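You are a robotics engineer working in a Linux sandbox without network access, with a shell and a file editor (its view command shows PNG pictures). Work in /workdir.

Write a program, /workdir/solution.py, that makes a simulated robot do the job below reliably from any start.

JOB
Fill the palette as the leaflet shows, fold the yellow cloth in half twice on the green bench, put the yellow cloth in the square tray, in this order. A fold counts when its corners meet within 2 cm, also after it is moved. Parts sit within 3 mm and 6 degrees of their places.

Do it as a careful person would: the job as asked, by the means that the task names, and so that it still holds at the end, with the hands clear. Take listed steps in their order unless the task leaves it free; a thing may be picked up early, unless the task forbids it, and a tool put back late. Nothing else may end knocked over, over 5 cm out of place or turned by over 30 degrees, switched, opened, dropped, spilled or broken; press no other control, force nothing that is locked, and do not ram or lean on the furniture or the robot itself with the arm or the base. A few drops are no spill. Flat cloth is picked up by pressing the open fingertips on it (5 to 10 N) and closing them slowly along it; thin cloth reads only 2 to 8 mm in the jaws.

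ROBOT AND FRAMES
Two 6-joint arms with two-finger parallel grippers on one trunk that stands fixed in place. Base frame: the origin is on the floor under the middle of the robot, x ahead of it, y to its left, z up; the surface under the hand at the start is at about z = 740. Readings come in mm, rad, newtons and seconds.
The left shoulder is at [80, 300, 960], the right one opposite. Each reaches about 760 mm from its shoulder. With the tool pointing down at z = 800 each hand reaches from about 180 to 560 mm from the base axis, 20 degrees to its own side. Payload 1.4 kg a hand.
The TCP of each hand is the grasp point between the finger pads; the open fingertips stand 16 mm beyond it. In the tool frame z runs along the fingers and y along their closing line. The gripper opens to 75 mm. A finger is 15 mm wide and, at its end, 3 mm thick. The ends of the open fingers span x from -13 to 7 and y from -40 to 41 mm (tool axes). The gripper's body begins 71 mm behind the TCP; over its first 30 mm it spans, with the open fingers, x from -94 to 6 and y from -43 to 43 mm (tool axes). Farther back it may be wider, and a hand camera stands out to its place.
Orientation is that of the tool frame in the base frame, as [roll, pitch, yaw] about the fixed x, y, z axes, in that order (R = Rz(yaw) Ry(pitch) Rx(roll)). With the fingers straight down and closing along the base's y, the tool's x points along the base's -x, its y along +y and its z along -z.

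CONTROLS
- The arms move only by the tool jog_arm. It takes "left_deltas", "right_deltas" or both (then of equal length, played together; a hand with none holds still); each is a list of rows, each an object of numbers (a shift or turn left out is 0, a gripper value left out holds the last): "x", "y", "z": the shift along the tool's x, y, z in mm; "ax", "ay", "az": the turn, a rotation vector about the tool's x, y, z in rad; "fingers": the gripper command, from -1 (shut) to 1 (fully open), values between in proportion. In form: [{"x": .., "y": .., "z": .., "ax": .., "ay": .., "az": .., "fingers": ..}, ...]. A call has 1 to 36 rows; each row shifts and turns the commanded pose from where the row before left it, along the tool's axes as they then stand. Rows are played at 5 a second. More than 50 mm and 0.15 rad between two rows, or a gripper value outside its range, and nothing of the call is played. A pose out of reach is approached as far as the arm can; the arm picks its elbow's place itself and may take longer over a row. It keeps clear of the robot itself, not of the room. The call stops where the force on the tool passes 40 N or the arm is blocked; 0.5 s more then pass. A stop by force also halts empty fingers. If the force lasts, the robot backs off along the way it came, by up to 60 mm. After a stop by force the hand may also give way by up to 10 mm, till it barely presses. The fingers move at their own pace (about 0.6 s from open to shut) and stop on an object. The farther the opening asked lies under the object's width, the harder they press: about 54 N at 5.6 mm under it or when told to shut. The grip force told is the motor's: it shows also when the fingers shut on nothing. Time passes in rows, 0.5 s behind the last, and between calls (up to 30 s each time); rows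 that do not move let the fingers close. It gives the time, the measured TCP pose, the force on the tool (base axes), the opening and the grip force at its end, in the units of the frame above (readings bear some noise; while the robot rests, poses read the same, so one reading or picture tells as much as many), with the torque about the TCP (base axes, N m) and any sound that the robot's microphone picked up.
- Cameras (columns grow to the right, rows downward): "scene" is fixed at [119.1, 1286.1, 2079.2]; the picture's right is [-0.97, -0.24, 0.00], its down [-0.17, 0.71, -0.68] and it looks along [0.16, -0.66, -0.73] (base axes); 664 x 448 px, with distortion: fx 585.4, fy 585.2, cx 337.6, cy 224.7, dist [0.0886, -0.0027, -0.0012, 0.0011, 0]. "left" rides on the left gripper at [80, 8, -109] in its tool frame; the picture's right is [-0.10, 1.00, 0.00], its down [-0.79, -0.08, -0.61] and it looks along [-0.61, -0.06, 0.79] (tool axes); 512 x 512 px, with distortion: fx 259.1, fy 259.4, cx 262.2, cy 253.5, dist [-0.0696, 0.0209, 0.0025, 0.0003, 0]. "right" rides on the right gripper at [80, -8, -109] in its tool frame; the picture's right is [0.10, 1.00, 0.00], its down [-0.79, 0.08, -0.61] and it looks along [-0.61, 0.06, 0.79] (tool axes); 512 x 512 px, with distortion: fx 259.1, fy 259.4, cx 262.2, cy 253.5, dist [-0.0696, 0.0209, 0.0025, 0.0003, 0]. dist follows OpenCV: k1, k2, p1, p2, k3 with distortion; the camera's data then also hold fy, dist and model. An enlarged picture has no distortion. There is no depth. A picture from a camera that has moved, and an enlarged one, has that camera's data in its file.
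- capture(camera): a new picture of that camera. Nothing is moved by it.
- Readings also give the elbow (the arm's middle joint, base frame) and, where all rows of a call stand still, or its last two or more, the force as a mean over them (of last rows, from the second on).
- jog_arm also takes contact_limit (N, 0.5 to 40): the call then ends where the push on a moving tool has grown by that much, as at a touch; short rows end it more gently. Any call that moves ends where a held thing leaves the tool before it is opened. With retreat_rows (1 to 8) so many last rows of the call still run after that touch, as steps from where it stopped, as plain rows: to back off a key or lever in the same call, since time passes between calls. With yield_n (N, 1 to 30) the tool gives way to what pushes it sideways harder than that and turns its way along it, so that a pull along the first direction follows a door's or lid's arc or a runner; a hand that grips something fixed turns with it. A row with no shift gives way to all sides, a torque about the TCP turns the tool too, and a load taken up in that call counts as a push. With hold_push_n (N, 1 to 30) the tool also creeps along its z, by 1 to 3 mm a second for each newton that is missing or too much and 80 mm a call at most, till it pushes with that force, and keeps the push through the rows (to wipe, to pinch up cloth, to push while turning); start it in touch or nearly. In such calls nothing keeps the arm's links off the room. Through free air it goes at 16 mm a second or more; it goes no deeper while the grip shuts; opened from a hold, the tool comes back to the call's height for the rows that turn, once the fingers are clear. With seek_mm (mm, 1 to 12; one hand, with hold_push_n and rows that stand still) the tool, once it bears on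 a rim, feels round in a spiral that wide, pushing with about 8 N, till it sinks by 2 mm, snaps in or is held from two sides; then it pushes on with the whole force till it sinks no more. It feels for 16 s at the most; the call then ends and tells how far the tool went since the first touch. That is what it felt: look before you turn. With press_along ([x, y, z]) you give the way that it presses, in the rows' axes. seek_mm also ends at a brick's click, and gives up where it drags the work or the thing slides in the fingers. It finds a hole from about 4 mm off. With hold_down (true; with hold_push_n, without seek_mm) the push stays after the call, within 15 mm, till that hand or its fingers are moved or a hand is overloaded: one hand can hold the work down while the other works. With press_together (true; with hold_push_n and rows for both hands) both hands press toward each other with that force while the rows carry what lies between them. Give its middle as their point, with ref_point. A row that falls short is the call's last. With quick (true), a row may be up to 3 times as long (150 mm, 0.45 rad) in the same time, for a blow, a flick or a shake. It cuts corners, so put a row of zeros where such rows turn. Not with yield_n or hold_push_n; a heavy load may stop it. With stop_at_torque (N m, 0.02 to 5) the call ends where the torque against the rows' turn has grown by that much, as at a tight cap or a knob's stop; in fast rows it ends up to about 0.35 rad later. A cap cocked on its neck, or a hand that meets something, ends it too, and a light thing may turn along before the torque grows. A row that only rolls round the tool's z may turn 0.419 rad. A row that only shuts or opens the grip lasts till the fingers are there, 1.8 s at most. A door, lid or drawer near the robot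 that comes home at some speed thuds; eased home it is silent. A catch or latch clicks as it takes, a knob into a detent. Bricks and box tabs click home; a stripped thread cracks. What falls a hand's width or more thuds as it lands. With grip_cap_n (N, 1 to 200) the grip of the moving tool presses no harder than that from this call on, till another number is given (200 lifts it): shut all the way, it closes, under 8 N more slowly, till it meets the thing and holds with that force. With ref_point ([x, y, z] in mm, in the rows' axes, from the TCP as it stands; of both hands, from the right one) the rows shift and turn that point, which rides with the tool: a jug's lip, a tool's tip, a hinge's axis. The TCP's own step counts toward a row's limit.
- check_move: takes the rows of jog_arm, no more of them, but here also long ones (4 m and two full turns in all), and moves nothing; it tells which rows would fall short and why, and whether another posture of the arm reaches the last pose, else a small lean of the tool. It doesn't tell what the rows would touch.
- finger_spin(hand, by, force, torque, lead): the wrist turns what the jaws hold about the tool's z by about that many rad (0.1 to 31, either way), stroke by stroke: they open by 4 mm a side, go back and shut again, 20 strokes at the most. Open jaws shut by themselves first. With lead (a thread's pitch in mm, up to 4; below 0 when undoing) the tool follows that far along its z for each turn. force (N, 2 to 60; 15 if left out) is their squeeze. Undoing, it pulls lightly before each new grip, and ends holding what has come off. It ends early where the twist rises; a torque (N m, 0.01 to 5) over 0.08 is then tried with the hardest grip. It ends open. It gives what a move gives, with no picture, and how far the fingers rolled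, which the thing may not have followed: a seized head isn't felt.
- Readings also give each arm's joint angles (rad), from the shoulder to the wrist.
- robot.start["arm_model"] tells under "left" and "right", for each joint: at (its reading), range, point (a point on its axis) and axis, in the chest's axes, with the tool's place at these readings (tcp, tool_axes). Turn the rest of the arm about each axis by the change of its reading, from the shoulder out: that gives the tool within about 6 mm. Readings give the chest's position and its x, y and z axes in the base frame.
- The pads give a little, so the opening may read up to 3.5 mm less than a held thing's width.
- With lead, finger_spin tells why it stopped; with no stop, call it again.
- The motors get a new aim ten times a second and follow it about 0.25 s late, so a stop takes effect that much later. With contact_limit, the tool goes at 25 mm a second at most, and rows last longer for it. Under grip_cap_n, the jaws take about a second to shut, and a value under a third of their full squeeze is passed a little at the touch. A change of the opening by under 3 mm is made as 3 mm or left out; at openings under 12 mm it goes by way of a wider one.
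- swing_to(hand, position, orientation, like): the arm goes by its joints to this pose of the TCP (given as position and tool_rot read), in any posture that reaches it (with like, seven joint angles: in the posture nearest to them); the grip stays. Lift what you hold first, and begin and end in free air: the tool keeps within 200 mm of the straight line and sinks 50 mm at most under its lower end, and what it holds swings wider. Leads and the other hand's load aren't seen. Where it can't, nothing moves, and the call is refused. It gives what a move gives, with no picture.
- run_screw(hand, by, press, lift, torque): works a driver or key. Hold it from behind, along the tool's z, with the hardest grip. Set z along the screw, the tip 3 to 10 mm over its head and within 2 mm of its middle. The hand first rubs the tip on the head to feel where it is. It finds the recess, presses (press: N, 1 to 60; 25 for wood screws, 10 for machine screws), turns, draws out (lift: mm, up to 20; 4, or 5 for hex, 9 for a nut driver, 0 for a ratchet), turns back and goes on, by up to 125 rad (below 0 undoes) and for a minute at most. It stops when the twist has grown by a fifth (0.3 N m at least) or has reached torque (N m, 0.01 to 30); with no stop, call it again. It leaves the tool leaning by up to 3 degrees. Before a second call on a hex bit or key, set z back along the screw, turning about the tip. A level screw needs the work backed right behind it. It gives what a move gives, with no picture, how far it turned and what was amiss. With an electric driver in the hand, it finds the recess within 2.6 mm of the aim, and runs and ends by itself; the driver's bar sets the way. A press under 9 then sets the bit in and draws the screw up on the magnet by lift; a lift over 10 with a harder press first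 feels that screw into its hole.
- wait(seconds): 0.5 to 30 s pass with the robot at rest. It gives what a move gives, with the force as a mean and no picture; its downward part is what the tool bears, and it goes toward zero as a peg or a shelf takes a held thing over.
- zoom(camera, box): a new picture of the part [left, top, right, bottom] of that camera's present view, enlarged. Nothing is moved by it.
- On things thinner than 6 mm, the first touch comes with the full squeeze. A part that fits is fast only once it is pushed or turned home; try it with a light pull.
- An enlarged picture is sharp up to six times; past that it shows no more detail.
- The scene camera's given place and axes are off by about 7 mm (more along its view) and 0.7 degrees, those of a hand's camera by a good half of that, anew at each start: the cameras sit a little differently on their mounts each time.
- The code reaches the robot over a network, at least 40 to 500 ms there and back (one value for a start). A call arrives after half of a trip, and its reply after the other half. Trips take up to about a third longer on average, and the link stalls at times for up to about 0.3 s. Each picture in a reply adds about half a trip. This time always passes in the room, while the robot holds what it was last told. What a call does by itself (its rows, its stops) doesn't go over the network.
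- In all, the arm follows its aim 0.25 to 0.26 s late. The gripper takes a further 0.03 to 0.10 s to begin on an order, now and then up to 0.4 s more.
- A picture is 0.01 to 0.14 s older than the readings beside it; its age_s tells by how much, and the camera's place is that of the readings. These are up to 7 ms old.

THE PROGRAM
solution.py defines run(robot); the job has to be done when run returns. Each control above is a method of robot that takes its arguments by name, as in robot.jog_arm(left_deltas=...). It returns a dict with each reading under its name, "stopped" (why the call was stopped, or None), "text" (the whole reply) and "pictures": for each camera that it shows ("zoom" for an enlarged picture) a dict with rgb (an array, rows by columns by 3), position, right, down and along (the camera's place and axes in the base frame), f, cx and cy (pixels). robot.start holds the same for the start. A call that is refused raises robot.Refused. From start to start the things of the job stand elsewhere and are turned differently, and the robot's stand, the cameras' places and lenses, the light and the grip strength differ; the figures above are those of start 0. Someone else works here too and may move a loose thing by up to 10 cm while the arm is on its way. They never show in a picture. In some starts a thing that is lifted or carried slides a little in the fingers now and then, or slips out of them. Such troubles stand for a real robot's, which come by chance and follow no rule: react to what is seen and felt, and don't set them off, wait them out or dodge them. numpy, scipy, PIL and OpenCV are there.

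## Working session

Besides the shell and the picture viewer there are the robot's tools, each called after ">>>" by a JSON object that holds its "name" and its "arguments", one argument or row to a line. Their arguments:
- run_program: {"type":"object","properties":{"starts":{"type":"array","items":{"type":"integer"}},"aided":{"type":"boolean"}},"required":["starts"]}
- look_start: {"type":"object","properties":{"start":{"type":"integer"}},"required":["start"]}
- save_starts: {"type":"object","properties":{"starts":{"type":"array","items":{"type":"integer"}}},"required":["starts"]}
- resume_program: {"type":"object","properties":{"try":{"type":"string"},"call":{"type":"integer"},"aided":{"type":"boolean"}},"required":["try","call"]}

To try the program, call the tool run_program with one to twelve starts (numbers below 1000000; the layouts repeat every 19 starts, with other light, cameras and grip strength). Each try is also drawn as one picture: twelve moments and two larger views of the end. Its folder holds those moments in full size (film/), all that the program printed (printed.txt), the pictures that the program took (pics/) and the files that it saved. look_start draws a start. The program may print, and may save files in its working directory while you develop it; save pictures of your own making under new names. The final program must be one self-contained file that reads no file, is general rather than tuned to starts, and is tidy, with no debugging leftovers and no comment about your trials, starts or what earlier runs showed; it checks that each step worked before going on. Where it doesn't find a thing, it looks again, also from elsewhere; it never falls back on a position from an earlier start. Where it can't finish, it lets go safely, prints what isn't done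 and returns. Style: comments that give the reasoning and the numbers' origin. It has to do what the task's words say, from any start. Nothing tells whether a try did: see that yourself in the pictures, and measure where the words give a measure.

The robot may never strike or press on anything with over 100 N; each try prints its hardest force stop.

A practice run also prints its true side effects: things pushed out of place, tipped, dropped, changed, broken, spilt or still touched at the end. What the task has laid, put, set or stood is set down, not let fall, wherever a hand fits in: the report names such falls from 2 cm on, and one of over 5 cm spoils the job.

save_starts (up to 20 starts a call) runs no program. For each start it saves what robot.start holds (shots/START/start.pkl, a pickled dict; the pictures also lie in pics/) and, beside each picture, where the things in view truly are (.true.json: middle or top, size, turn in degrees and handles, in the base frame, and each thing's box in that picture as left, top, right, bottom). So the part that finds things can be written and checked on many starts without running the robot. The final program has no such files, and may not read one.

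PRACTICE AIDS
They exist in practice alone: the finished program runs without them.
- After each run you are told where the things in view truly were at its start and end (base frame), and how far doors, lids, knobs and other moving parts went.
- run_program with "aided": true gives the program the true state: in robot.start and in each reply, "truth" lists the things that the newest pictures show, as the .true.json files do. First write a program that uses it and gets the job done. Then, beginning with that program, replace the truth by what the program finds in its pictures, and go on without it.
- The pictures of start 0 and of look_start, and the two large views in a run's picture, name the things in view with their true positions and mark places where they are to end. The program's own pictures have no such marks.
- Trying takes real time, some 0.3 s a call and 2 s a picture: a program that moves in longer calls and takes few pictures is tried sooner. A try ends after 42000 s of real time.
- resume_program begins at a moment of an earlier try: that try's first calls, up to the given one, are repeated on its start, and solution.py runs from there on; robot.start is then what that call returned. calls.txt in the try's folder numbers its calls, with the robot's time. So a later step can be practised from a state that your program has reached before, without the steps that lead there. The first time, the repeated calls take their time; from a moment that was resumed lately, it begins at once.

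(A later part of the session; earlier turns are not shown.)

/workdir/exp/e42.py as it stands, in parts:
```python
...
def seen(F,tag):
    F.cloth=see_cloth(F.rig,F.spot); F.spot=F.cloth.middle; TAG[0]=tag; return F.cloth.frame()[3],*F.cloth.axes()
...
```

View /workdir/v/a.png

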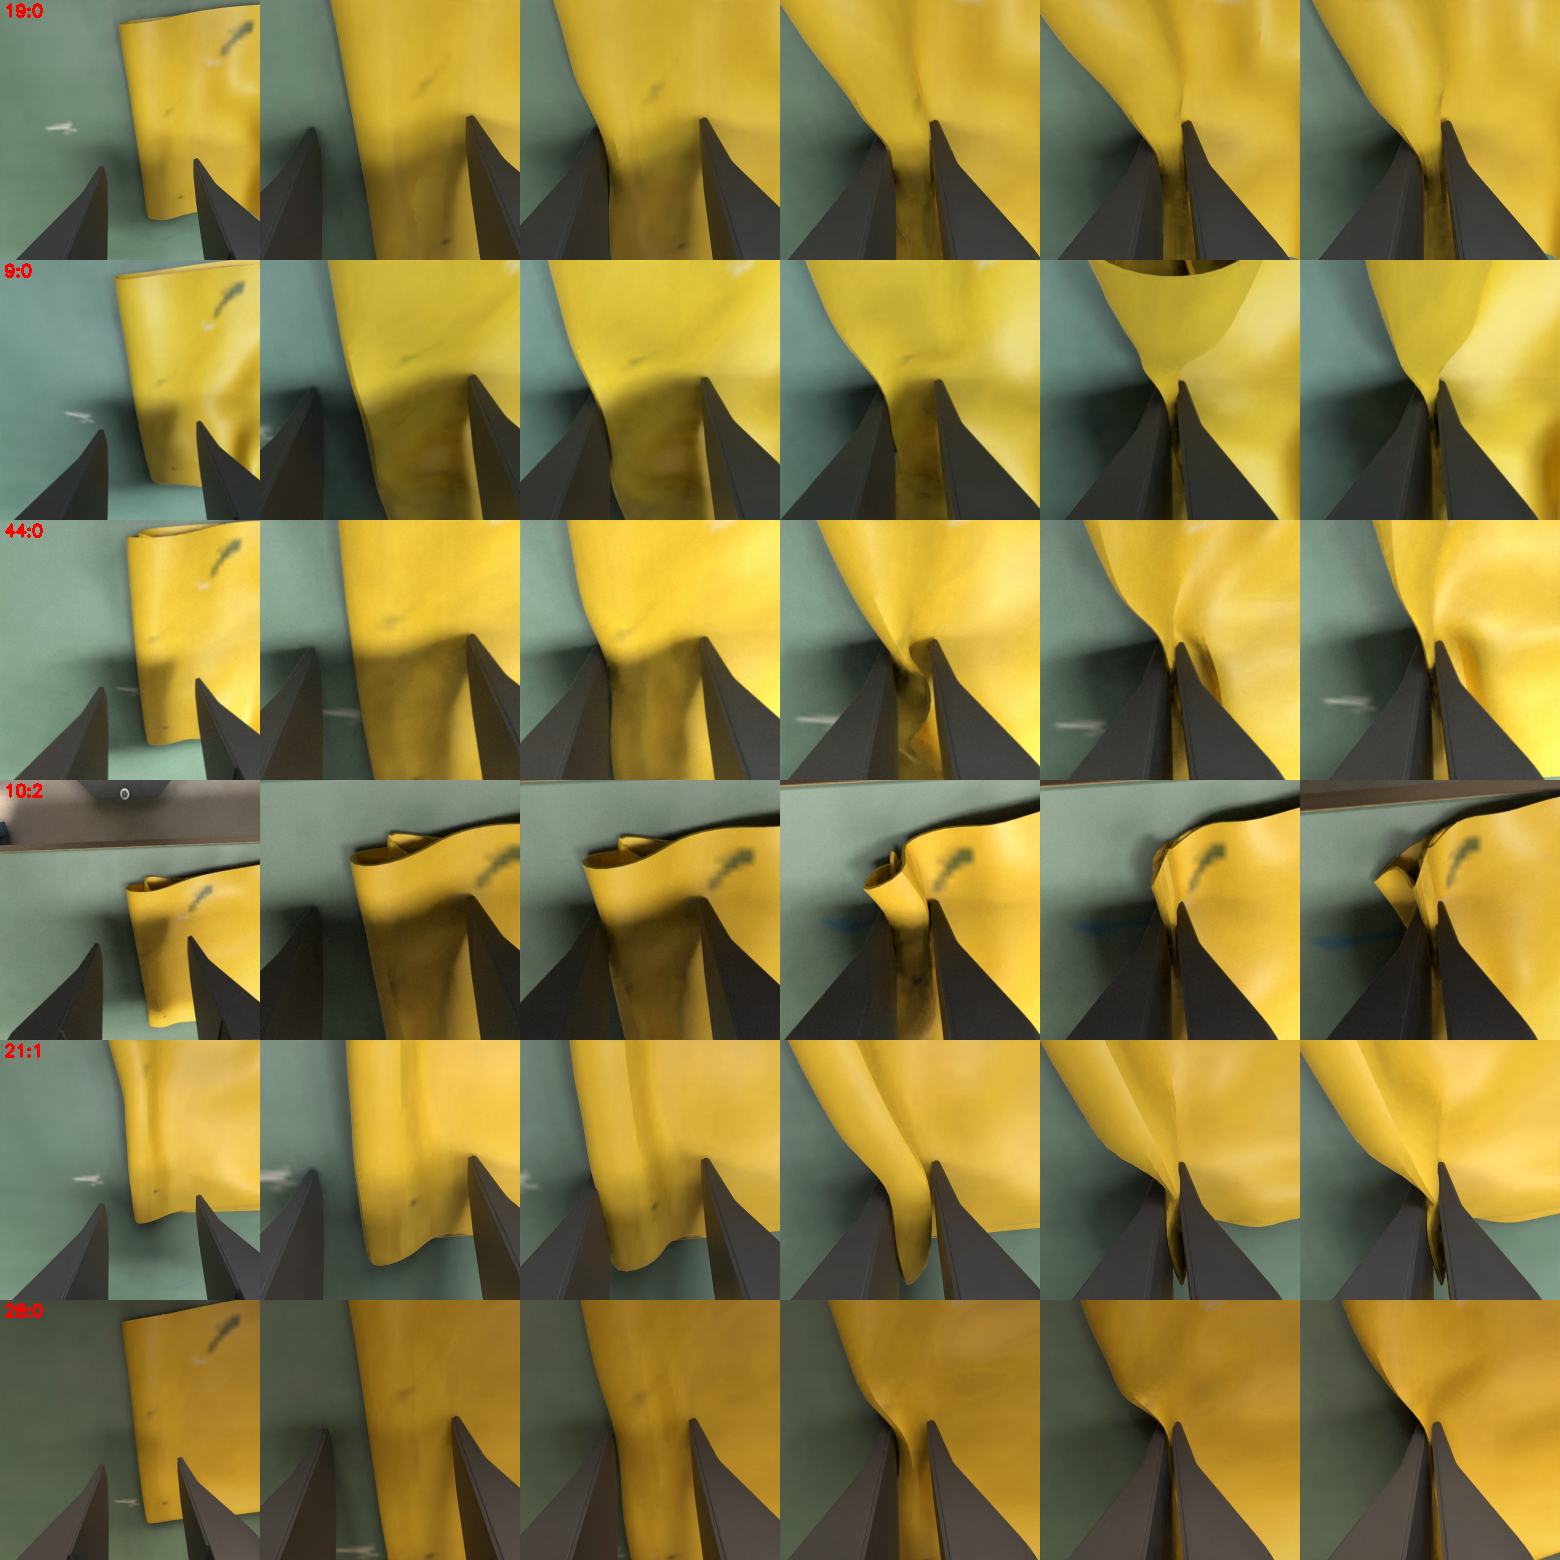

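```bash
cd /workdir; cat > exp/f2.py <<'E'
import re,sys,glob,numpy as np
num=lambda s:[float(x) for x in re.findall(r'-?\d+\.?\d*',s)]
for run in sys.argv[1:]:
  for d in sorted(glob.glob(f'/workdir/runs/{run}_start*')):
    L=open(d+'/notes.txt').read().split('\n')
    for i0 in [i for i,l in enumerate(L) if l.startswith('FOLD2')]:
        def back(p,i=i0): return next(j for j in range(i,-1,-1) if L[j].startswith(p))
        j=back('  lifted'); pl=L[back('  PLOUGH left',j)]; w=num(pl.split(' w ')[1])[0]; slid=num(pl.split('slid')[1])[:3]; sh=np.array(num(pl.split('[[')[1].split(']]')[0])).reshape(4,3); cor=num(pl.split('corner')[1])[:2]
        lo=L[back('   lower')]; seen=num(lo.split('seen')[1].split('holds')[0]); H=np.array(num(lo.split('held')[1])).reshape(2,3)
        def st(l): v=num(re.sub(r"L1| [234] \[",' [',l.split('L1')[1].split('max')[0])); return np.array(v[:12]).reshape(4,3)
        c=st(L[back('  close')]); o=st(L[back('  over')]); f=st(L[i0]); tips=num(L[back('   tips')].split('off')[0])[:3]
        it=next((l for l in L[i0:i0+60] if re.match(r'iron\d* L1',l)),None); it=st(it) if it else f*np.nan
        print(d[-11:].replace('_start',':').strip('s/'),'w%.1f sl%3.0f/%.0f sh %3d,%3d,%3d cor %3.0f,%3.0f'%(w,slid[1],slid[2],sh[0,1],sh[2,1],sh[3,1],*cor),'H',H.astype(int).tolist(),'seen-L1 %s'%(np.round(np.array(seen[:2])-c[0,:2]).astype(int) if seen else None),'L1mv %d,%d'%(o[0,1]-c[0,1],f[0,1]-o[0,1]),'tip-L1 %d,%d'%(tips[0]-o[0,0],tips[1]-o[0,1]),'F2 y %d,%d z %d,%d'%(f[2,1],f[3,1],f[2,2],f[3,2]),'iron y %.0f,%.0f x %.0f,%.0f'%(it[2,1],it[3,1],it[2,0],it[3,0]))
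E
python3 exp/f2.py 058 059
```

```text
058:10 w2.8 sl 17/1 sh  -3, 11, 23 cor -25,-34 H [[23, 11, -2], [18, 0, -1]] seen-L1 [-4  7] L1mv 5,-1 tip-L1 40,-11 F2 y -2,-2 z 5,9 iron y -3,-8 x 5,5
058:14 w2.7 sl 17/0 sh  -6, 16, 21 cor -26,-32 H [[34, 24, 11], [27, 0, 9]] seen-L1 [5 8] L1mv 0,0 tip-L1 39,-9 F2 y -17,-4 z 3,5 iron y -16,-5 x -5,-6
058:19 w2.8 sl 20/1 sh  -6, 19, 25 cor -25,-31 H [[22, 2, -6], [25, -4, 10]] seen-L1 [-1  4] L1mv 2,-1 tip-L1 30,-17 F2 y 6,-3 z 6,7 iron y 7,2 x -4,1
058:2 w2.9 sl 17/1 sh  -6,  0, 10 cor -28,-32 H [[25, 6, 4], [23, -4, 5]] seen-L1 [0 0] L1mv -1,0 tip-L1 36,-19 F2 y 0,-4 z 3,13 iron y 1,-3 x 8,8
058:21 w2.9 sl 16/1 sh  -8, 28, 26 cor -28,-31 H [[17, 14, -4], [30, 1, 20]] seen-L1 [1 2] L1mv 6,0 tip-L1 32,-25 F2 y 3,-13 z 7,27 iron y 4,-1 x -5,2
058:25 w2.6 sl 17/1 sh  -4, 11, 25 cor -30,-28 H [[30, 0, 7], [2, 0, 15]] seen-L1 [ 3 13] L1mv -1,0 tip-L1 38,-8 F2 y 3,0 z 11,6 iron y 3,0 x 3,18
058:28 w2.9 sl 19/1 sh  -5, 12, 25 cor -26,-31 H [[13, -1, -6], [19, -1, 5]] seen-L1 [ 3 10] L1mv 0,-2 tip-L1 35,-8 F2 y 21,9 z 17,14 iron y 23,14 x 9,3
058:44 w2.9 sl 18/1 sh  -5,  7, 21 cor -28,-31 H [[22, -3, 4], [25, -3, 6]] seen-L1 [4 6] L1mv 2,0 tip-L1 36,-16 F2 y 4,-2 z 6,9 iron y 4,-3 x 10,10
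058:47 w2.6 sl 19/0 sh  -5, 19, 22 cor -26,-32 H [[17, 0, -9], [22, -9, 6]] seen-L1 [-1 10] L1mv 0,0 tip-L1 35,-7 F2 y 19,9 z 3,6 iron y 19,16 x 1,4
058:6 w3.2 sl 18/0 sh  -4,  7, 22 cor -26,-32 H [[23, 4, 6], [24, -6, 8]] seen-L1 [1 7] L1mv 1,0 tip-L1 34,-13 F2 y 3,6 z 4,11 iron y 3,5 x 6,8
058:9 w2.8 sl 20/1 sh  -1, 17, 27 cor -27,-31 H [[27, 3, -6], [12, 0, 0]] seen-L1 [-2  6] L1mv -1,0 tip-L1 35,-13 F2 y 6,4 z 6,7 iron y 5,4 x -3,-2
059:10 w2.8 sl 19/0 sh   0, 17, 19 cor -29,-32 H [[25, 9, -6], [19, -1, 0]] seen-L1 [-5  7] L1mv 3,5 tip-L1 25,-18 F2 y 6,-6 z -4,1 iron y 4,-11 x 3,-1
059:14 w3.0 sl 16/0 sh  -7, 13, 23 cor -27,-32 H [[18, 0, -8], [23, -2, 5]] seen-L1 [1 4] L1mv 9,0 tip-L1 35,-23 F2 y 6,-5 z 8,10 iron y 7,0 x 6,9
059:19 w3.6 sl 20/1 sh  -2,  9, 24 cor -30,-27 H [[20, 7, 6], [22, -1, 4]] seen-L1 [4 8] L1mv 0,-1 tip-L1 34,-16 F2 y 12,12 z 0,16 iron y 20,18 x -1,4
059:2 w3.4 sl 14/1 sh  -6,  0,  9 cor -25,-34 H [[27, 1, 4], [15, -13, 5]] seen-L1 [0 0] L1mv 1,0 tip-L1 36,-17 F2 y 1,-4 z 4,28 iron y 7,2 x -4,4
059:21 w3.1 sl 19/1 sh  -7, 11, 27 cor -25,-33 H [[21, -3, -5], [24, -1, 18]] seen-L1 [0 0] L1mv 14,0 tip-L1 34,-31 F2 y 13,-12 z 16,26 iron y 17,10 x -1,10
059:25 w2.6 sl 18/1 sh  -5, 16, 16 cor -24,-33 H [[6, 0, -10], [7, -11, 3]] seen-L1 [-1  3] L1mv 2,1 tip-L1 34,-16 F2 y 13,1 z 2,13 iron y 13,1 x 1,-9
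059:28 w2.4 sl 17/0 sh  -3, 18, 15 cor -28,-32 H [[16, -1, -8], [17, -2, 0]] seen-L1 [-1  3] L1mv 2,0 tip-L1 37,-22 F2 y 2,-7 z 7,9 iron y 1,-6 x -1,-6
059:38 w2.8 sl 17/0 sh  -6, 20, 23 cor -28,-30 H [[20, 1, 2], [22, -2, 5]] seen-L1 [2 4] L1mv 2,1 tip-L1 35,-18 F2 y 12,2 z 8,14 iron y 15,7 x 0,4
059:44 w2.7 sl 19/0 sh  -2, 20, 26 cor -22,-34 H [[25, 12, 4], [20, -1, 8]] seen-L1 [2 7] L1mv 0,0 tip-L1 35,-9 F2 y -6,-7 z 7,19 iron y -5,-5 x -1,-4
059:47 w2.6 sl 13/1 sh   1,  6, 22 cor -33,-32 H [[21, 15, 5], [24, -5, 2]] seen-L1 [-2  9] L1mv 5,1 tip-L1 20,-28 F2 y 6,4 z 13,30 iron y 26,18 x 18,2
059:6 w2.6 sl 18/1 sh  -8, 19, 24 cor -28,-31 H [[20, -2, -3], [27, -1, 11]] seen-L1 [1 4] L1mv 0,0 tip-L1 33,-17 F2 y 21,-2 z 3,8 iron y 22,5 x 4,4
059:9 w3.4 sl 21/1 sh   0,  1, 29 cor -27,-34 H [[37, 9, 15], [17, -3, -2]] seen-L1 [11 23] L1mv 3,0 tip-L1 42,-4 F2 y -1,18 z 11,7 iron y -1,20 x 5,8
```

```bash
cd /workdir; for r in 058 059; do for s in 10 14 19 2 21 25 28 38 44 47 6 9; do f=runs/${r}_start$s/notes.txt; echo "== $r $s $(awk '/^  half/{h=$0} /^DROPPED/{print h; exit}' $f)"; awk '/^  pinch/{a=b; b=$0} /^DROPPED/{print a; print b; exit}' $f | sed 's/slid//; s/lean//' | cut -c8-130 | tr '\n' ' '; echo; grep -m3 -E "^  over L1|^DROPPED|^FOLD1" $f | cut -c1-125; done; done
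```

```text
== 058 10   half 129 132 [24, 27]
 left  [10.6  1.   2.7] w 2.4 2.2  0.0 yaw -88 held [26.2  1.3 17.7]  right  [4.7 1.7 0.2] w 2.2 2.2  0.14 yaw 92 held [26.9  4.8 14.1] 
  over L1 [293, 166, 760] 2-1 [22, 17, -10] | L4 [300, -134, 741] 3-4 [21, 14, 6] d [30, 26] top 766.0 log 34
DROPPED L1 [291, 169, 759] 2-1 [7, 13, -13] | L4 [296, -136, 741] 3-4 [0, 15, 2] d [20, 15] top 760.0 log 34
FOLD1 L1 [261, 165, 756] 2-1 [15, 11, -13] | L4 [305, -137, 741] 3-4 [-4, 13, 2] d [23, 14] top 758.0 log 34
== 058 14   half 131 129 [24, 31]
 left  [11.7 -0.   2.4] w 2.3 2.3  0.0 yaw -93 held [26.1 -1.6 13.2]  right  [8.4 5.5 3. ] w 2.3 2.3  0.21 yaw 87 held [23.4  6.6 12.9] 
  over L1 [269, 211, 755] 2-1 [41, 13, -5] | L4 [281, -89, 746] 3-4 [19, 10, 11] d [43, 24] top 768.0 log 29
DROPPED L1 [266, 212, 755] 2-1 [14, 5, 15] | L4 [282, -90, 746] 3-4 [1, 10, 0] d [21, 10] top 770.0 log 29
FOLD1 L1 [272, 216, 748] 2-1 [0, 2, 2] | L4 [289, -94, 744] 3-4 [-8, 20, -1] d [3, 22] top 757.0 log 29
== 058 19   half 130 130 [26, 28]
 left  [ 8.4 -0.2  3.1] w 2.8 2.8  0.0 yaw -84 held [15.1 -1.3  2.7]  right  [11.7  4.1  1.2] w 2.2 2.2  0.14 yaw 96 held [27.6  5.7 12.7] 
  over L1 [287, 200, 751] 2-1 [35, -4, 11] | L4 [284, -110, 744] 3-4 [24, 9, 10] d [37, 28] top 764.0 log 34
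DROPPED L1 [286, 202, 751] 2-1 [2, 1, 10] | L4 [286, -111, 742] 3-4 [3, 9, 3] d [10, 10] top 761.0 log 34
FOLD1 L1 [292, 203, 746] 2-1 [1, 4, 9] | L4 [292, -112, 743] 3-4 [-3, 8, -1] d [10, 9] top 755.0 log 34
== 058 2   half 130 129 [26, 30]
 left  [13.7 -1.3  2.8] w 2.1 2.1  0.0 yaw -93 held [27.6  0.6 15.9]  right  [10.5  4.5  1.6] w 2.1 2.1  0.14 yaw 87 held [24.8  7.4 12.2] 
  over L1 [276, 223, 752] 2-1 [30, 5, -2] | L4 [275, -89, 743] 3-4 [25, 12, 13] d [30, 31] top 767.0 log 28
DROPPED L1 [276, 223, 751] 2-1 [11, 5, -5] | L4 [275, -90, 743] 3-4 [7, 10, 2] d [13, 12] top 758.0 log 28
FOLD1 L1 [275, 221, 743] 2-1 [5, 5, 3] | L4 [280, -93, 745] 3-4 [1, 17, -3] d [8, 17] top 756.0 log 28
== 058 21   half 129 130 [27, 28]
 left  [10.9 -1.4  2.9] w 2.1 2.1  0.0 yaw -89 held [29.1  0.8 16.1]  right  [9.3 3.4 1.2] w 2.3 2.1  0.14 yaw 91 held [21.5  7.8 13.9] 
  over L1 [289, 213, 757] 2-1 [31, 9, -5] | L4 [284, -95, 741] 3-4 [27, 13, 14] d [33, 33] top 766.0 log 28
DROPPED L1 [285, 216, 757] 2-1 [11, 7, -8] | L4 [281, -96, 741] 3-4 [5, 10, 4] d [15, 12] top 759.0 log 28
FOLD1 L1 [287, 218, 745] 2-1 [6, 5, 8] | L4 [287, -96, 741] 3-4 [-1, 8, 1] d [11, 8] top 753.0 log 28
== 058 25   half 129 129 [26, 29]
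 left  [11.3 -1.1  3.9] w 2.2 2.2  0.0 yaw -89 held [18.2 -1.3  9.7]  right  [8.3 3.9 0. ] w 2.2 2.2  0.14 yaw 91 held [29.7  5.6 11.3] 
  over L1 [283, 200, 741] 2-1 [33, -1, 15] | L4 [268, -107, 745] 3-4 [36, 5, 10] d [36, 38] top 769.0 log 34
DROPPED L1 [279, 204, 741] 2-1 [2, 6, 1] | L4 [268, -109, 745] 3-4 [-7, 11, -2] d [6, 13] top 757.0 log 34
FOLD1 L1 [290, 204, 741] 2-1 [-2, 8, 1] | L4 [277, -108, 744] 3-4 [-17, 12, -3] d [8, 21] top 756.0 log 34
== 058 28   half 131 130 [27, 27]
 left  [12.5 -1.1  4.3] w 2.6 2.4  0.07 yaw -87 held [27.9 -0.9 15.6]  right  [9.7 2.3 0.8] w 2.2 2.2  0.07 yaw 93 held [24.5  7.6 14.7] 
  over L1 [280, 196, 745] 2-1 [34, 10, 7] | L4 [279, -112, 741] 3-4 [25, 8, 14] d [36, 30] top 766.0 log 28
DROPPED L1 [272, 198, 744] 2-1 [11, 10, 4] | L4 [275, -112, 741] 3-4 [9, 8, 5] d [15, 13] top 757.0 log 28
FOLD1 L1 [280, 200, 741] 2-1 [1, 7, 1] | L4 [286, -111, 741] 3-4 [1, 13, 2] d [7, 13] top 754.0 log 28
== 058 38   half 132 131 [25, 26]
 left  [10.5 -0.9  3.7] w 2.2 2.2  0.07 yaw -93 held [28.7 -0.4 15.2]  right  [7.8 1.1 1.5] w 2.2 2.2  0.07 yaw 87 held [26.7  6.8 14.7] 
  over L1 [286, 194, 754] 2-1 [25, 13, -3] | L4 [277, -113, 741] 3-4 [26, 7, 15] d [28, 31] top 766.0 log 34
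DROPPED L1 [285, 193, 753] 2-1 [5, 12, -3] | L4 [278, -113, 742] 3-4 [3, 5, 2] d [13, 6] top 757.0 log 34
FOLD1 L1 [253, 194, 749] 2-1 [-1, 1, 3] | L4 [288, -115, 743] 3-4 [-5, 8, -1] d [3, 9] top 758.0 log 34
== 058 44   half 130 130 [26, 28]
 left  [11.2 -1.3  2.1] w 2.3 2.2  0.0 yaw -90 held [27.3 -0.1 17.2]  right  [ 8.3  2.6 -0.6] w 2.3 2.2  0.14 yaw 90 held [25.   6.2 11.5] 
  over L1 [277, 194, 741] 2-1 [35, 9, 9] | L4 [275, -114, 742] 3-4 [28, 9, 13] d [37, 32] top 766.0 log 34
DROPPED L1 [275, 195, 741] 2-1 [13, 9, 5] | L4 [276, -115, 742] 3-4 [12, 7, 5] d [17, 15] top 758.0 log 34
FOLD1 L1 [283, 196, 741] 2-1 [5, 6, 1] | L4 [287, -115, 742] 3-4 [1, 15, 1] d [8, 15] top 754.0 log 34
== 058 47   half 130 129 [26, 29]
 left  [10.4 -0.5  3.1] w 2.1 2.1  0.0 yaw -85 held [16.9  0.9  3.5]  right  [10.1  5.2  1.5] w 2.1 2.1  0.14 yaw 95 held [28.4  7.1 13.3] 
  over L1 [272, 174, 759] 2-1 [32, 18, 0] | L4 [286, -120, 741] 3-4 [25, 11, 14] d [37, 31] top 766.0 log 28
DROPPED L1 [271, 176, 759] 2-1 [0, 1, 2] | L4 [287, -122, 741] 3-4 [7, 11, 3] d [2, 13] top 761.0 log 28
FOLD1 L1 [272, 186, 750] 2-1 [0, 0, 2] | L4 [293, -123, 741] 3-4 [-1, 8, 2] d [2, 8] top 756.0 log 28
== 058 6   half 129 128 [26, 31]
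 left  [12.7 -0.6  2.2] w 2.6 2.6  0.0 yaw -89 held [27.  -0.8 16.7]  right  [12.1  6.6 -0.1] w 2.2 2.2  0.14 yaw 91 held [29.5  5.3 11.1] 
  over L1 [271, 195, 741] 2-1 [33, 9, 6] | L4 [276, -116, 741] 3-4 [28, 11, 14] d [35, 33] top 766.0 log 34
DROPPED L1 [268, 195, 741] 2-1 [11, 7, 4] | L4 [277, -117, 741] 3-4 [10, 9, 7] d [14, 15] top 759.0 log 34
FOLD1 L1 [275, 195, 741] 2-1 [3, 6, 1] | L4 [284, -117, 741] 3-4 [-1, 17, 2] d [7, 17] top 754.0 log 34
== 058 9   half 131 131 [25, 28]
 left  [8.2 0.4 3.4] w 2.8 2.8  0.0 yaw -87 held [15.9 -0.6  8.4]  right  [8.8 3.2 2.3] w 2.5 2.5  0.14 yaw 93 held [24.3  7.  15.1] 
  over L1 [297, 192, 760] 2-1 [21, 11, -2] | L4 [281, -106, 741] 3-4 [26, 12, 13] d [24, 31] top 765.0 log 28
DROPPED L1 [293, 195, 759] 2-1 [-2, 10, 6] | L4 [283, -107, 741] 3-4 [1, 14, 2] d [12, 14] top 765.0 log 28
FOLD1 L1 [292, 204, 749] 2-1 [0, 7, 2] | L4 [291, -107, 741] 3-4 [-4, 9, 1] d [7, 10] top 753.0 log 28
== 059 10   half 133 131 [25, 26]
 left  [11.7 -0.2  3.2] w 2.4 2.4  0.07 yaw -90 held [26.6 -0.5 14.9]  right  [ 8.5  1.4 -0.8] w 2.2 2.2  0.07 yaw 90 held [26.8  6.4  8.9] 
  over L1 [302, 188, 758] 2-1 [26, 11, -7] | L4 [286, -114, 741] 3-4 [31, 1, 17] d [29, 35] top 766.0 log 34
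DROPPED L1 [304, 188, 759] 2-1 [7, 12, -12] | L4 [281, -116, 741] 3-4 [10, 3, 3] d [18, 11] top 760.0 log 34
FOLD1 L1 [271, 190, 758] 2-1 [11, 10, -14] | L4 [259, -113, 741] 3-4 [11, 16, 28] d [20, 34] top 769.0 log 34
== 059 14   half 126 129 [26, 29]
 left  [11.6 -1.1  2.5] w 2.3 2.3  0.07 yaw -89 held [15.8  5.6 -3.6]  right  [8.9 4.5 2.2] w 2.7 2.7  0.21 yaw 91 held [22.7  8.1 13. ] 
  over L1 [280, 214, 753] 2-1 [36, -8, 17] | L4 [284, -93, 741] 3-4 [28, 13, 15] d [41, 34] top 770.0 log 28
DROPPED L1 [277, 217, 753] 2-1 [2, 5, 7] | L4 [286, -95, 741] 3-4 [4, 9, 2] d [9, 10] top 760.0 log 28
FOLD1 L1 [285, 216, 749] 2-1 [3, 8, 3] | L4 [297, -96, 741] 3-4 [1, 9, 2] d [9, 9] top 752.0 log 28
== 059 19   half 132 130 [26, 29]
 left  [11.4 -0.6  2.3] w 2.2 2.2  0.0 yaw -89 held [28.  -3.3 15.6]  right  [8.6 3.7 1.3] w 2.2 2.2  0.14 yaw 91 held [26.6  5.8 12.5] 
  over L1 [291, 192, 755] 2-1 [22, 11, -7] | L4 [291, -114, 743] 3-4 [25, 8, 12] d [26, 29] top 766.0 log 34
DROPPED L1 [286, 195, 751] 2-1 [4, 6, -4] | L4 [291, -115, 742] 3-4 [10, 7, 3] d [8, 13] top 757.0 log 34
FOLD1 L1 [293, 201, 745] 2-1 [2, 6, 1] | L4 [257, -106, 741] 3-4 [5, 15, 11] d [6, 19] top 752.0 log 34
== 059 2   half 130 130 [25, 29]
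 left  [11.4 -0.3  2.8] w 2.1 2.1  0.0 yaw -90 held [27.1  0.6 16.2]  right  [8.5 4.3 1.3] w 2.3 2.3  0.14 yaw 90 held [25.2  7.  13.5] 
  over L1 [287, 209, 759] 2-1 [29, 10, -7] | L4 [284, -96, 743] 3-4 [28, 10, 13] d [31, 32] top 767.0 log 28
DROPPED L1 [288, 210, 760] 2-1 [11, 8, -12] | L4 [284, -97, 743] 3-4 [11, 8, 3] d [18, 14] top 760.0 log 28
FOLD1 L1 [263, 213, 750] 2-1 [3, 1, 9] | L4 [290, -99, 741] 3-4 [-3, 17, 1] d [10, 17] top 759.0 log 28
== 059 21   half 130 131 [25, 28]
 left  [11.6 -0.4  2.7] w 2.1 2.1  0.0 yaw -92 held [28.8 -1.9 14.9]  right  [8.5 2.5 0.7] w 2.1 2.1  0.14 yaw 88 held [22.7  7.7 13.3] 
  over L1 [296, 216, 753] 2-1 [29, 6, -2] | L4 [295, -95, 742] 3-4 [26, 9, 13] d [30, 30] top 766.0 log 28
DROPPED L1 [293, 217, 753] 2-1 [11, 3, -5] | L4 [292, -96, 741] 3-4 [6, 7, 4] d [12, 10] top 758.0 log 28
FOLD1 L1 [265, 215, 747] 2-1 [9, 0, 7] | L4 [301, -99, 741] 3-4 [-1, 8, 2] d [11, 8] top 761.0 log 28
== 059 25   half 130 130 [26, 28]
 left  [10.6 -0.5  3.6] w 2.2 2.2  0.0 yaw -86 held [25.6 -0.8 17.5]  right  [3.8 3.2 0.2] w 2.2 2.2  0.14 yaw 94 held [26.7  9.6 18.1] 
  over L1 [288, 167, 741] 2-1 [29, 7, 5] | L4 [315, -140, 747] 3-4 [23, 10, -2] d [30, 25] top 765.0 log 39
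DROPPED L1 [285, 169, 741] 2-1 [9, 4, 5] | L4 [316, -142, 745] 3-4 [2, 5, 1] d [11, 5] top 756.0 log 39
FOLD1 L1 [296, 169, 741] 2-1 [1, 4, 1] | L4 [322, -141, 745] 3-4 [0, 4, 0] d [4, 4] top 748.0 log 39
== 059 28   half 129 130 [26, 28]
 left  [ 9.  -0.5  4.1] w 2.2 2.2  0.0 yaw -86 held [26.  -1.2 18.8]  right  [9.7 3.8 1.7] w 2.2 2.2  0.14 yaw 94 held [25.2  6.2 13.8] 
  over L1 [296, 185, 760] 2-1 [22, 14, -8] | L4 [287, -115, 741] 3-4 [26, 8, 15] d [27, 31] top 767.0 log 28
DROPPED L1 [292, 190, 757] 2-1 [12, 10, -8] | L4 [287, -115, 741] 3-4 [10, 5, 6] d [18, 13] top 761.0 log 28
FOLD1 L1 [296, 198, 745] 2-1 [5, 6, 3] | L4 [294, -115, 741] 3-4 [4, 6, 2] d [8, 7] top 753.0 log 28
== 059 38   half 132 131 [26, 25]
 left  [ 8.2 -0.   4.2] w 2.2 2.2  0.07 yaw -84 held [28.   1.3 16.5]  right  [8.8 1.1 1. ] w 2.4 2.4  0.07 yaw 96 held [23.7  6.5 13.3] 
  over L1 [289, 196, 741] 2-1 [34, 4, 11] | L4 [286, -116, 741] 3-4 [26, 7, 15] d [36, 31] top 767.0 log 34
DROPPED L1 [290, 197, 741] 2-1 [8, 3, 7] | L4 [285, -115, 741] 3-4 [12, 3, 4] d [11, 13] top 757.0 log 34
FOLD1 L1 [297, 198, 741] 2-1 [2, 3, 2] | L4 [293, -115, 742] 3-4 [3, 4, 1] d [4, 5] top 750.0 log 34
== 059 44   half 130 131 [25, 27]
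 left  [9.  1.9 2.5] w 2.3 2.3  0.0 yaw -80 held [26.3 -0.3 18.7]  right  [ 2.7  2.4 -0.5] w 2.2 2.2  0.21 yaw 100 held [16.  13.1  6.7] 
  over L1 [289, 171, 741] 2-1 [29, 7, 4] | L4 [303, -133, 746] 3-4 [22, 16, 14] d [30, 31] top 765.0 log 34
DROPPED L1 [284, 184, 741] 2-1 [17, -1, 7] | L4 [299, -131, 744] 3-4 [18, 28, 24] d [18, 41] top 768.0 log 34
FOLD1 L1 [277, 181, 741] 2-1 [-5, -16, 0] | L4 [308, -132, 743] 3-4 [5, 22, 13] d [17, 26] top 758.0 log 34
== 059 47   half 131 131 [27, 26]
 left  [11.2 -1.7  3.1] w 2.3 2.3  0.07 yaw -90 held [21.7 -0.6 14.8]  right  [7.6 0.7 1. ] w 2.3 2.3  0.07 yaw 90 held [27.   6.  15.3] 
  over L1 [299, 200, 759] 2-1 [23, 8, -7] | L4 [280, -101, 741] 3-4 [27, 4, 14] d [25, 31] top 766.0 log 28
DROPPED L1 [294, 204, 755] 2-1 [1, 4, 1] | L4 [280, -102, 741] 3-4 [10, 4, 4] d [4, 11] top 757.0 log 28
FOLD1 L1 [300, 213, 747] 2-1 [0, 5, 2] | L4 [248, -89, 741] 3-4 [4, 9, 3] d [5, 10] top 757.0 log 28
== 059 6   half 130 130 [27, 28]
 left  [11.8 -1.7  2.7] w 2.4 2.4  0.07 yaw -89 held [19.  -0.9 17.5]  right  [ 7.5  3.1 -0.6] w 2.4 2.4  0.07 yaw 91 held [29.3  6.6 12.6] 
  over L1 [291, 195, 750] 2-1 [27, -3, -1] | L4 [281, -113, 744] 3-4 [29, 3, 11] d [27, 31] top 766.0 log 34
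DROPPED L1 [289, 196, 748] 2-1 [8, -4, -2] | L4 [282, -114, 744] 3-4 [12, 1, 3] d [9, 12] top 757.0 log 34
FOLD1 L1 [295, 197, 744] 2-1 [-2, 0, 2] | L4 [287, -115, 742] 3-4 [4, 1, 2] d [3, 5] top 749.0 log 34
== 059 9   half 117 119 [27, 50]
 left  [ 9.7 -1.5  3.6] w 2.2 2.2  0.0 yaw -89 held [19.9  0.4  9.4]  right  [14.  21.1  5. ] w 2.2 2.2  0.49 yaw 57 held [18.5  7.2  3. ] 
  over L1 [303, 207, 758] 2-1 [28, 4, -2] | L4 [295, -99, 741] 3-4 [30, 33, 20] d [28, 49] top 769.0 log 30
DROPPED L1 [299, 212, 752] 2-1 [4, 3, -2] | L4 [296, -99, 741] 3-4 [12, 30, 5] d [5, 33] top 760.0 log 30
FOLD1 L1 [303, 214, 747] 2-1 [2, 3, 0] | L4 [306, -101, 741] 3-4 [-4, 34, 0] d [4, 34] top 759.0 log 30
```

```bash
cd /workdir; cat > exp/ir.py <<'E'
import re,sys,glob,numpy as np
num=lambda s:[float(x) for x in re.findall(r'-?\d+\.?\d*',s)]
R=[]
for run in sys.argv[1:]:
  for d in sorted(glob.glob(f'/workdir/runs/{run}_start*')):
    L=open(d+'/notes.txt').read().split('\n'); prev=None
    for i,l in enumerate(L):
        if "| L4" in l and ' L1 ' in l:
            v=[num(x) for x in re.findall(r'\[(.*?)\]',l)]; cur=v[:4]
            if l.startswith('   swept') and prev and L[i-1].startswith('  IRON'):
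                k=0 if 'left' in L[i-1] else 2; m=np.subtract(cur[k],prev[k]).astype(int)
                R.append((k,m[0],d[-11:].strip('s/'),L[i-1][7:],'z',prev[k][2],'move',m.tolist(),'rel',np.int_(prev[k+1]).tolist(),'->',np.int_(cur[k+1]).tolist()))
            prev=cur
for r in sorted(R): print(*r[2:])
E
python3 exp/ir.py 058 059; cat exp/e40.py | head -50
```

```text
058_start10 left 0.061 0.004 down [-0.5  0.9  4.1] slid [-12.7  -6.9   0.2] lean 0.06 z 759.0 move [-29, 5, -10] rel [7, 13, -13] -> [18, 4, -8]
059_start10 left 0.057 0.004 down [-0.8 -0.3  3.9] slid [-13.7  -4.7   0.1] lean 0.06 z 759.0 move [-23, 0, 0] rel [7, 12, -12] -> [5, 5, -4]
058_start38 left 0.061 0.008 down [ 0.1 -0.   4.6] slid [-13.4  -1.6   0.5] lean 0.06 z 753.0 move [-21, 1, -7] rel [5, 12, -3] -> [1, -3, 2]
059_start21 left 0.06 0.002 down [ 0.7 -0.4  4. ] slid [-12.6  -4.3   0.5] lean 0.06 z 753.0 move [-19, 3, -11] rel [11, 3, -5] -> [4, -11, 11]
059_start2 left 0.054 0.001 down [ 1.2 -0.5  4.2] slid [-12.9  -2.7   0.5] lean 0.06 z 760.0 move [-14, 9, -16] rel [11, 8, -12] -> [3, -16, 15]
059_start44 left 0.057 0.011 down [ 0.8 -0.2  3.9] slid [-16.1  -2.3   0.6] lean 0.06 z 741.0 move [4, -1, 0] rel [17, -1, 7] -> [-3, -20, 1]
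058_start9 left 0.055 0.009 down [ 0.1 -0.5  4.6] slid [-16.2   0.3  -0.2] lean 0.06 z 759.0 move [6, 14, -10] rel [-2, 10, 6] -> [2, 7, 1]
058_start47 left 0.056 0.01 down [ 1.6 -0.8  4.4] slid [-18.5  -0.9  -0.2] lean 0.06 z 759.0 move [7, 11, -10] rel [0, 1, 2] -> [2, -1, 1]
058_start14 left 0.058 0.005 down [-0.6  0.6  3.7] slid [-16.   -0.2   0.2] lean 0.06 z 755.0 move [10, 9, -14] rel [14, 5, 15] -> [0, 0, 1]
058_start2 left 0.058 0.006 down [ 0.7 -0.3  4.4] slid [-15.3  -0.3  -0.6] lean 0.06 z 751.0 move [10, 6, -9] rel [11, 5, -5] -> [6, 5, 3]
059_start28 left 0.059 0.011 down [ 1.3 -0.2  5.3] slid [-16.6   0.2  -0.4] lean 0.06 z 757.0 move [10, 12, -13] rel [12, 10, -8] -> [5, 6, 3]
058_start21 left 0.063 0.008 down [-0.6  1.1  4.2] slid [-15.2  -0.4  -0.2] lean 0.06 z 757.0 move [11, 8, -12] rel [11, 7, -8] -> [6, 6, 6]
059_start19 left 0.061 0.021 down [-0.2  0.3  3.5] slid [-18.2  -0.3   0. ] lean 0.06 z 751.0 move [12, 5, -4] rel [4, 6, -4] -> [2, 7, 2]
058_start19 left 0.058 0.018 down [ 0.1 -0.9  3.7] slid [-18.2   1.   -0.2] lean 0.06 z 751.0 move [13, 4, -3] rel [2, 1, 10] -> [3, 2, 14]
058_start28 left 0.058 0.015 down [ 0.1 -0.9  5.3] slid [-17.    1.   -0.1] lean 0.06 z 744.0 move [13, 4, -3] rel [11, 10, 4] -> [1, 9, 2]
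059_start47 left 0.062 0.012 down [-0.1 -0.7  3.9] slid [-17.2   1.2  -0.2] lean 0.06 z 755.0 move [13, 8, -6] rel [1, 4, 1] -> [1, 4, 2]
059_start6 left 0.055 0.013 down [ 1.2 -0.8  3.7] slid [-19.    0.2  -0.5] lean 0.06 z 748.0 move [13, 5, -3] rel [8, -4, -2] -> [-1, 1, 2]
058_start44 left 0.058 0.011 down [ 0.7 -0.4  3.9] slid [-16.9   0.2  -0.5] lean 0.06 z 741.0 move [15, 6, 0] rel [13, 9, 5] -> [6, 8, 1]
058_start6 left 0.053 0.006 down [-0.  -0.6  3.7] slid [-18.2   0.2  -0.3] lean 0.06 z 741.0 move [15, 5, 0] rel [11, 7, 4] -> [5, 7, 0]
059_start14 left 0.063 0.011 down [-0.3  0.2  3.9] slid [-14.8  -0.8  -0.4] lean 0.06 z 753.0 move [15, 5, -5] rel [2, 5, 7] -> [4, 9, 2]
059_start38 left 0.053 0.006 down [ 2.1 -1.8  4.8] slid [-17.3   1.2  -0.8] lean 0.06 z 741.0 move [15, 5, 0] rel [8, 3, 7] -> [3, 3, 2]
059_start9 left 0.059 0.009 down [ 0.3 -1.2  4.4] slid [-16.3   0.9  -0.1] lean 0.06 z 752.0 move [15, 6, -5] rel [4, 3, -2] -> [3, 3, 1]
058_start25 left 0.058 0.009 down [ 0.8 -0.1  5. ] slid [-16.2   0.5  -0.4] lean 0.06 z 741.0 move [17, 5, 0] rel [2, 6, 1] -> [-1, 8, 1]
059_start25 left 0.061 0.008 down [-0.9  0.1  4.9] slid [-15.4  -1.6  -0.2] lean 0.06 z 741.0 move [17, 7, 0] rel [9, 4, 5] -> [1, 4, 1]
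059_start19 right 0.055 0.007 down [1.  1.7 1.4] slid [-14.8   2.5   0.2] lean 0.06 z 742.0 move [-24, 6, -1] rel [10, 7, 3] -> [4, 15, 9]
059_start47 right 0.058 0.005 down [2.  1.5 2.1] slid [-15.    3.1   0. ] lean 0.06 z 741.0 move [-18, 7, 0] rel [12, 5, 4] -> [5, 10, 1]
059_start10 right 0.056 0.003 down [0.8 1.8 0.3] slid [-14.    4.1   0.5] lean 0.06 z 741.0 move [-11, 0, 0] rel [10, 4, 4] -> [6, 22, 14]
059_start21 right 0.056 0.012 down [1.1 1.2 1.4] slid [-17.2   0.3  -0.1] lean 0.06 z 741.0 move [13, -5, 0] rel [5, 9, 3] -> [-2, 9, 2]
058_start14 right 0.062 0.015 down [0.1 0.8 2.2] slid [-16.2   0.3   0.2] lean 0.06 z 747.0 move [15, -5, -2] rel [0, 11, -2] -> [-9, 18, -3]
058_start19 right 0.058 0.002 down [1.6 1.6 1.6] slid [-16.7  -0.   -0.5] lean 0.06 z 742.0 move [15, -5, 1] rel [3, 10, 2] -> [-3, 8, -1]
058_start2 right 0.06 0.014 down [1.  1.5 2.4] slid [-17.7   0.6  -0. ] lean 0.06 z 743.0 move [15, -6, 1] rel [8, 10, 3] -> [0, 17, -1]
058_start21 right 0.061 0.012 down [1.2 0.6 1.5] slid [-17.5   0.5  -0.1] lean 0.06 z 741.0 move [15, -5, 0] rel [6, 10, 5] -> [-2, 8, 1]
058_start6 right 0.057 0.009 down [-0.4  0.6  0.7] slid [-18.1   1.    0. ] lean 0.06 z 741.0 move [15, -5, 0] rel [10, 8, 6] -> [-1, 17, 2]
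059_start2 right 0.06 0.016 down [ 0.8 -0.1  2. ] slid [-18.    0.5   0.2] lean 0.06 z 743.0 move [15, -5, -2] rel [7, 13, 3] -> [-3, 17, 2]
059_start28 right 0.056 0.01 down [ 0.3 -0.3  2.5] slid [-17.5   0.3  -0.4] lean 0.06 z 741.0 move [15, -5, 0] rel [9, 6, 5] -> [4, 6, 2]
059_start6 right 0.058 0.015 down [-1.2  0.5  0.4] slid [-18.    0.5   0. ] lean 0.06 z 744.0 move [15, -6, -2] rel [12, 1, 3] -> [4, 0, 2]
058_start10 right 0.062 0.011 down [-0.5  0.3 -0.1] slid [-16.8  -0.2   0. ] lean 0.06 z 741.0 move [16, -4, 0] rel [-1, 15, 2] -> [-4, 13, 3]
058_start47 right 0.058 0.008 down [-0.1 -0.   2.2] slid [-17.7  -1.5  -0.1] lean 0.06 z 741.0 move [16, -5, 0] rel [7, 11, 4] -> [-2, 9, 2]
058_start25 right 0.057 0.001 down [-0.5 -0.1  0.8] slid [-15.5   0.8  -0.4] lean 0.06 z 746.0 move [17, -4, -5] rel [-8, 12, -1] -> [-19, 11, 0]
058_start28 right 0.061 0.012 down [-0.3 -0.8  2.4] slid [-16.5   0.7   0.2] lean 0.06 z 741.0 move [17, -6, 0] rel [8, 8, 5] -> [0, 13, 2]
058_start44 right 0.059 0.01 down [-0.8 -0.3  0.5] slid [-16.1   0.5  -0.4] lean 0.06 z 742.0 move [17, -5, 0] rel [12, 7, 5] -> [1, 14, 1]
058_start9 right 0.054 0.003 down [0.4 1.6 3. ] slid [-16.    0.3  -0.3] lean 0.06 z 741.0 move [17, -5, 1] rel [2, 14, 2] -> [-3, 10, 0]
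059_start44 right 0.059 0.009 down [-0.1  0.4  0.1] slid [-16.4  -0.2  -0.2] lean 0.06 z 744.0 move [17, -7, -1] rel [16, 26, 23] -> [4, 22, 14]
059_start14 right 0.062 0.018 down [-0.4 -0.3  2. ] slid [-16.2   0.4   0.2] lean 0.06 z 741.0 move [18, -5, 0] rel [4, 9, 2] -> [0, 9, 2]
059_start38 right 0.06 0.014 down [-1.1 -0.5  2. ] slid [-16.6   1.4   0.1] lean 0.06 z 741.0 move [18, -5, 2] rel [12, 4, 4] -> [3, 4, 1]
058_start38 right 0.057 0.001 down [1.4 1.4 2. ] slid [-15.9   0.3  -0.1] lean 0.06 z 742.0 move [19, -6, 1] rel [0, 10, 2] -> [-5, 8, -1]
059_start25 right 0.066 0.003 down [-0.6  0.2  0.1] slid [-14.9  -1.5  -0.3] lean 0.06 z 745.0 move [19, -6, 0] rel [2, 5, 1] -> [1, 5, 0]
059_start9 right 0.054 0.003 down [1.1 2.  2.8] slid [-15.5   0.1  -0.1] lean 0.06 z 741.0 move [20, -5, 0] rel [13, 30, 5] -> [-5, 33, 0]
# ironing strokes after both folds, then gathering
LIMIT[:]=[2000,8,1900]
FLAP.update(left=33.0,right=33.0); STAGGER=0.0
def iron(F,arm,end,way,tilt,force,wide=JAW):
    rig=F.rig
    last=stance(F.bench,arm,end-way*wide/2,heading(way))
    if last is None: raise Disturbed('no stance')
    T=pitched(shifted(last,-way*(wide-14)/2),-way,tilt)
    rig.move(arm,above(arm,BENCH+45),above(arm,BENCH+45,T),shifted(T,UP*16),opening=14)
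    rig.settle({arm:shifted(T,UP*16)},2,2)
    rig.play({arm:[T]},step=6)
    rig.play({arm:[bearing(arm,shifted(T,UP*2),-UP*force*.85)]},step=6,loaded=True)
    down,forward=np.array([-UP,way])@T[:3,:3]
    def press(widths): return rig.send({arm:[row(forward*go/2,[0,0,0],w) for w,go in zip(widths,np.diff(widths,prepend=widths[0]))]},hold_push_n=force,press_along=down.tolist(),ref_point=TIPS.tolist())
    press([14]*4); a=arm.pose; report('   pressed')
    st=press([*np.linspace(14,wide,13),wide]); b=arm.pose
    arm.opening,arm.aim=wide,arm.read_of(bearing(arm,arm.pose,-UP*force*.85))
    tl=lambda P:round(float(np.arcsin(P[2,1]*np.sign(P[:3,1]@way))),3)
    note('  IRON',arm.name,'tilt',tilt,tl(a),tl(b),'force',force,'down',tips_of(a)-tips_of(T),'slid',tips_of(b)-tips_of(a),st,'lean',round(np.arccos(-T[2,2]),2)); report('   swept')
    rig.play({arm:[above(arm,tips_of(arm.pose)[2]+12,arm.pose)]},step=10); rig.move(arm,above(arm,BENCH+55,arm.pose))
TILT=[0.02,0.05][START%2]
def snap(F,arm,p,outward):
    rig=F.rig
    for turn in (0,0.3,-0.3,0.6,-0.6):
        T=above(arm,BENCH+50,camera_on(arm,hand_down(heading(-outward)+turn,0.28),p,190,(0,-0.35)))
        if F.bench.allows(arm,T,BENCH+40,0.04): rig.move(arm,T,opening=JAW); rig.look(arm,p,150); break
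def pat_border(F,start,end):
    rig=F.rig; way=unit(start-end); far=np.cross(way,UP); say('drop'); TAG[0]='iron1'
    for arm,c in ((rig.left,start),(rig.right,end)):
        p=c-way*arm.side*16; o=unit(way*arm.side-far)
        snap(F,arm,c,o); iron(F,arm,p-far*12,-far,TILT,6); snap(F,arm,c,o)
    say('iron%.2f'%TILT)
Folder.pat_border=pat_border
def room_to_palette(F,p,way):
    for k in range(-20,30):
        if within(*apply(inverse(F.palette),p+way*k)[:2],np.add(PALETTE_HALF,9)): return k
    return 30
def gather(F,kind,corner,way,far):
    rig,arm=F.rig,F.rig.left; o=unit(way-far); C=own()
    if kind=='diag':
        tip=at_height(C.mean(0),BENCH); tip=tip+o*((C-tip)@o).max(); opening=40
        T=stance(F.bench,arm,tip-o*(opening/2-5),heading(o))
        rig.move(arm,above(arm,BENCH+50,T),opening=opening); pinch(rig,arm,T,opening,8,-o,3.0,2.0)
    else:
        tip=at_height(C.mean(0),BENCH); opening=56
        T=stance(F.bench,arm,tip-o*8,heading(o)+np.pi/2)
        rig.move(arm,above(arm,BENCH+50,T),opening=opening); pinch(rig,arm,T,opening,6)
    note('  gather w',arm.width); say('  '+kind+' shut')
    rig.play({arm:[above(arm,tips_of(arm.pose)[2]+3,arm.pose)]},step=10)
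    rig.fingers([arm],20,2); rig.move(arm,above(arm,BENCH+55,arm.pose),step=15); snap(F,arm,corner,o); say(kind)
```

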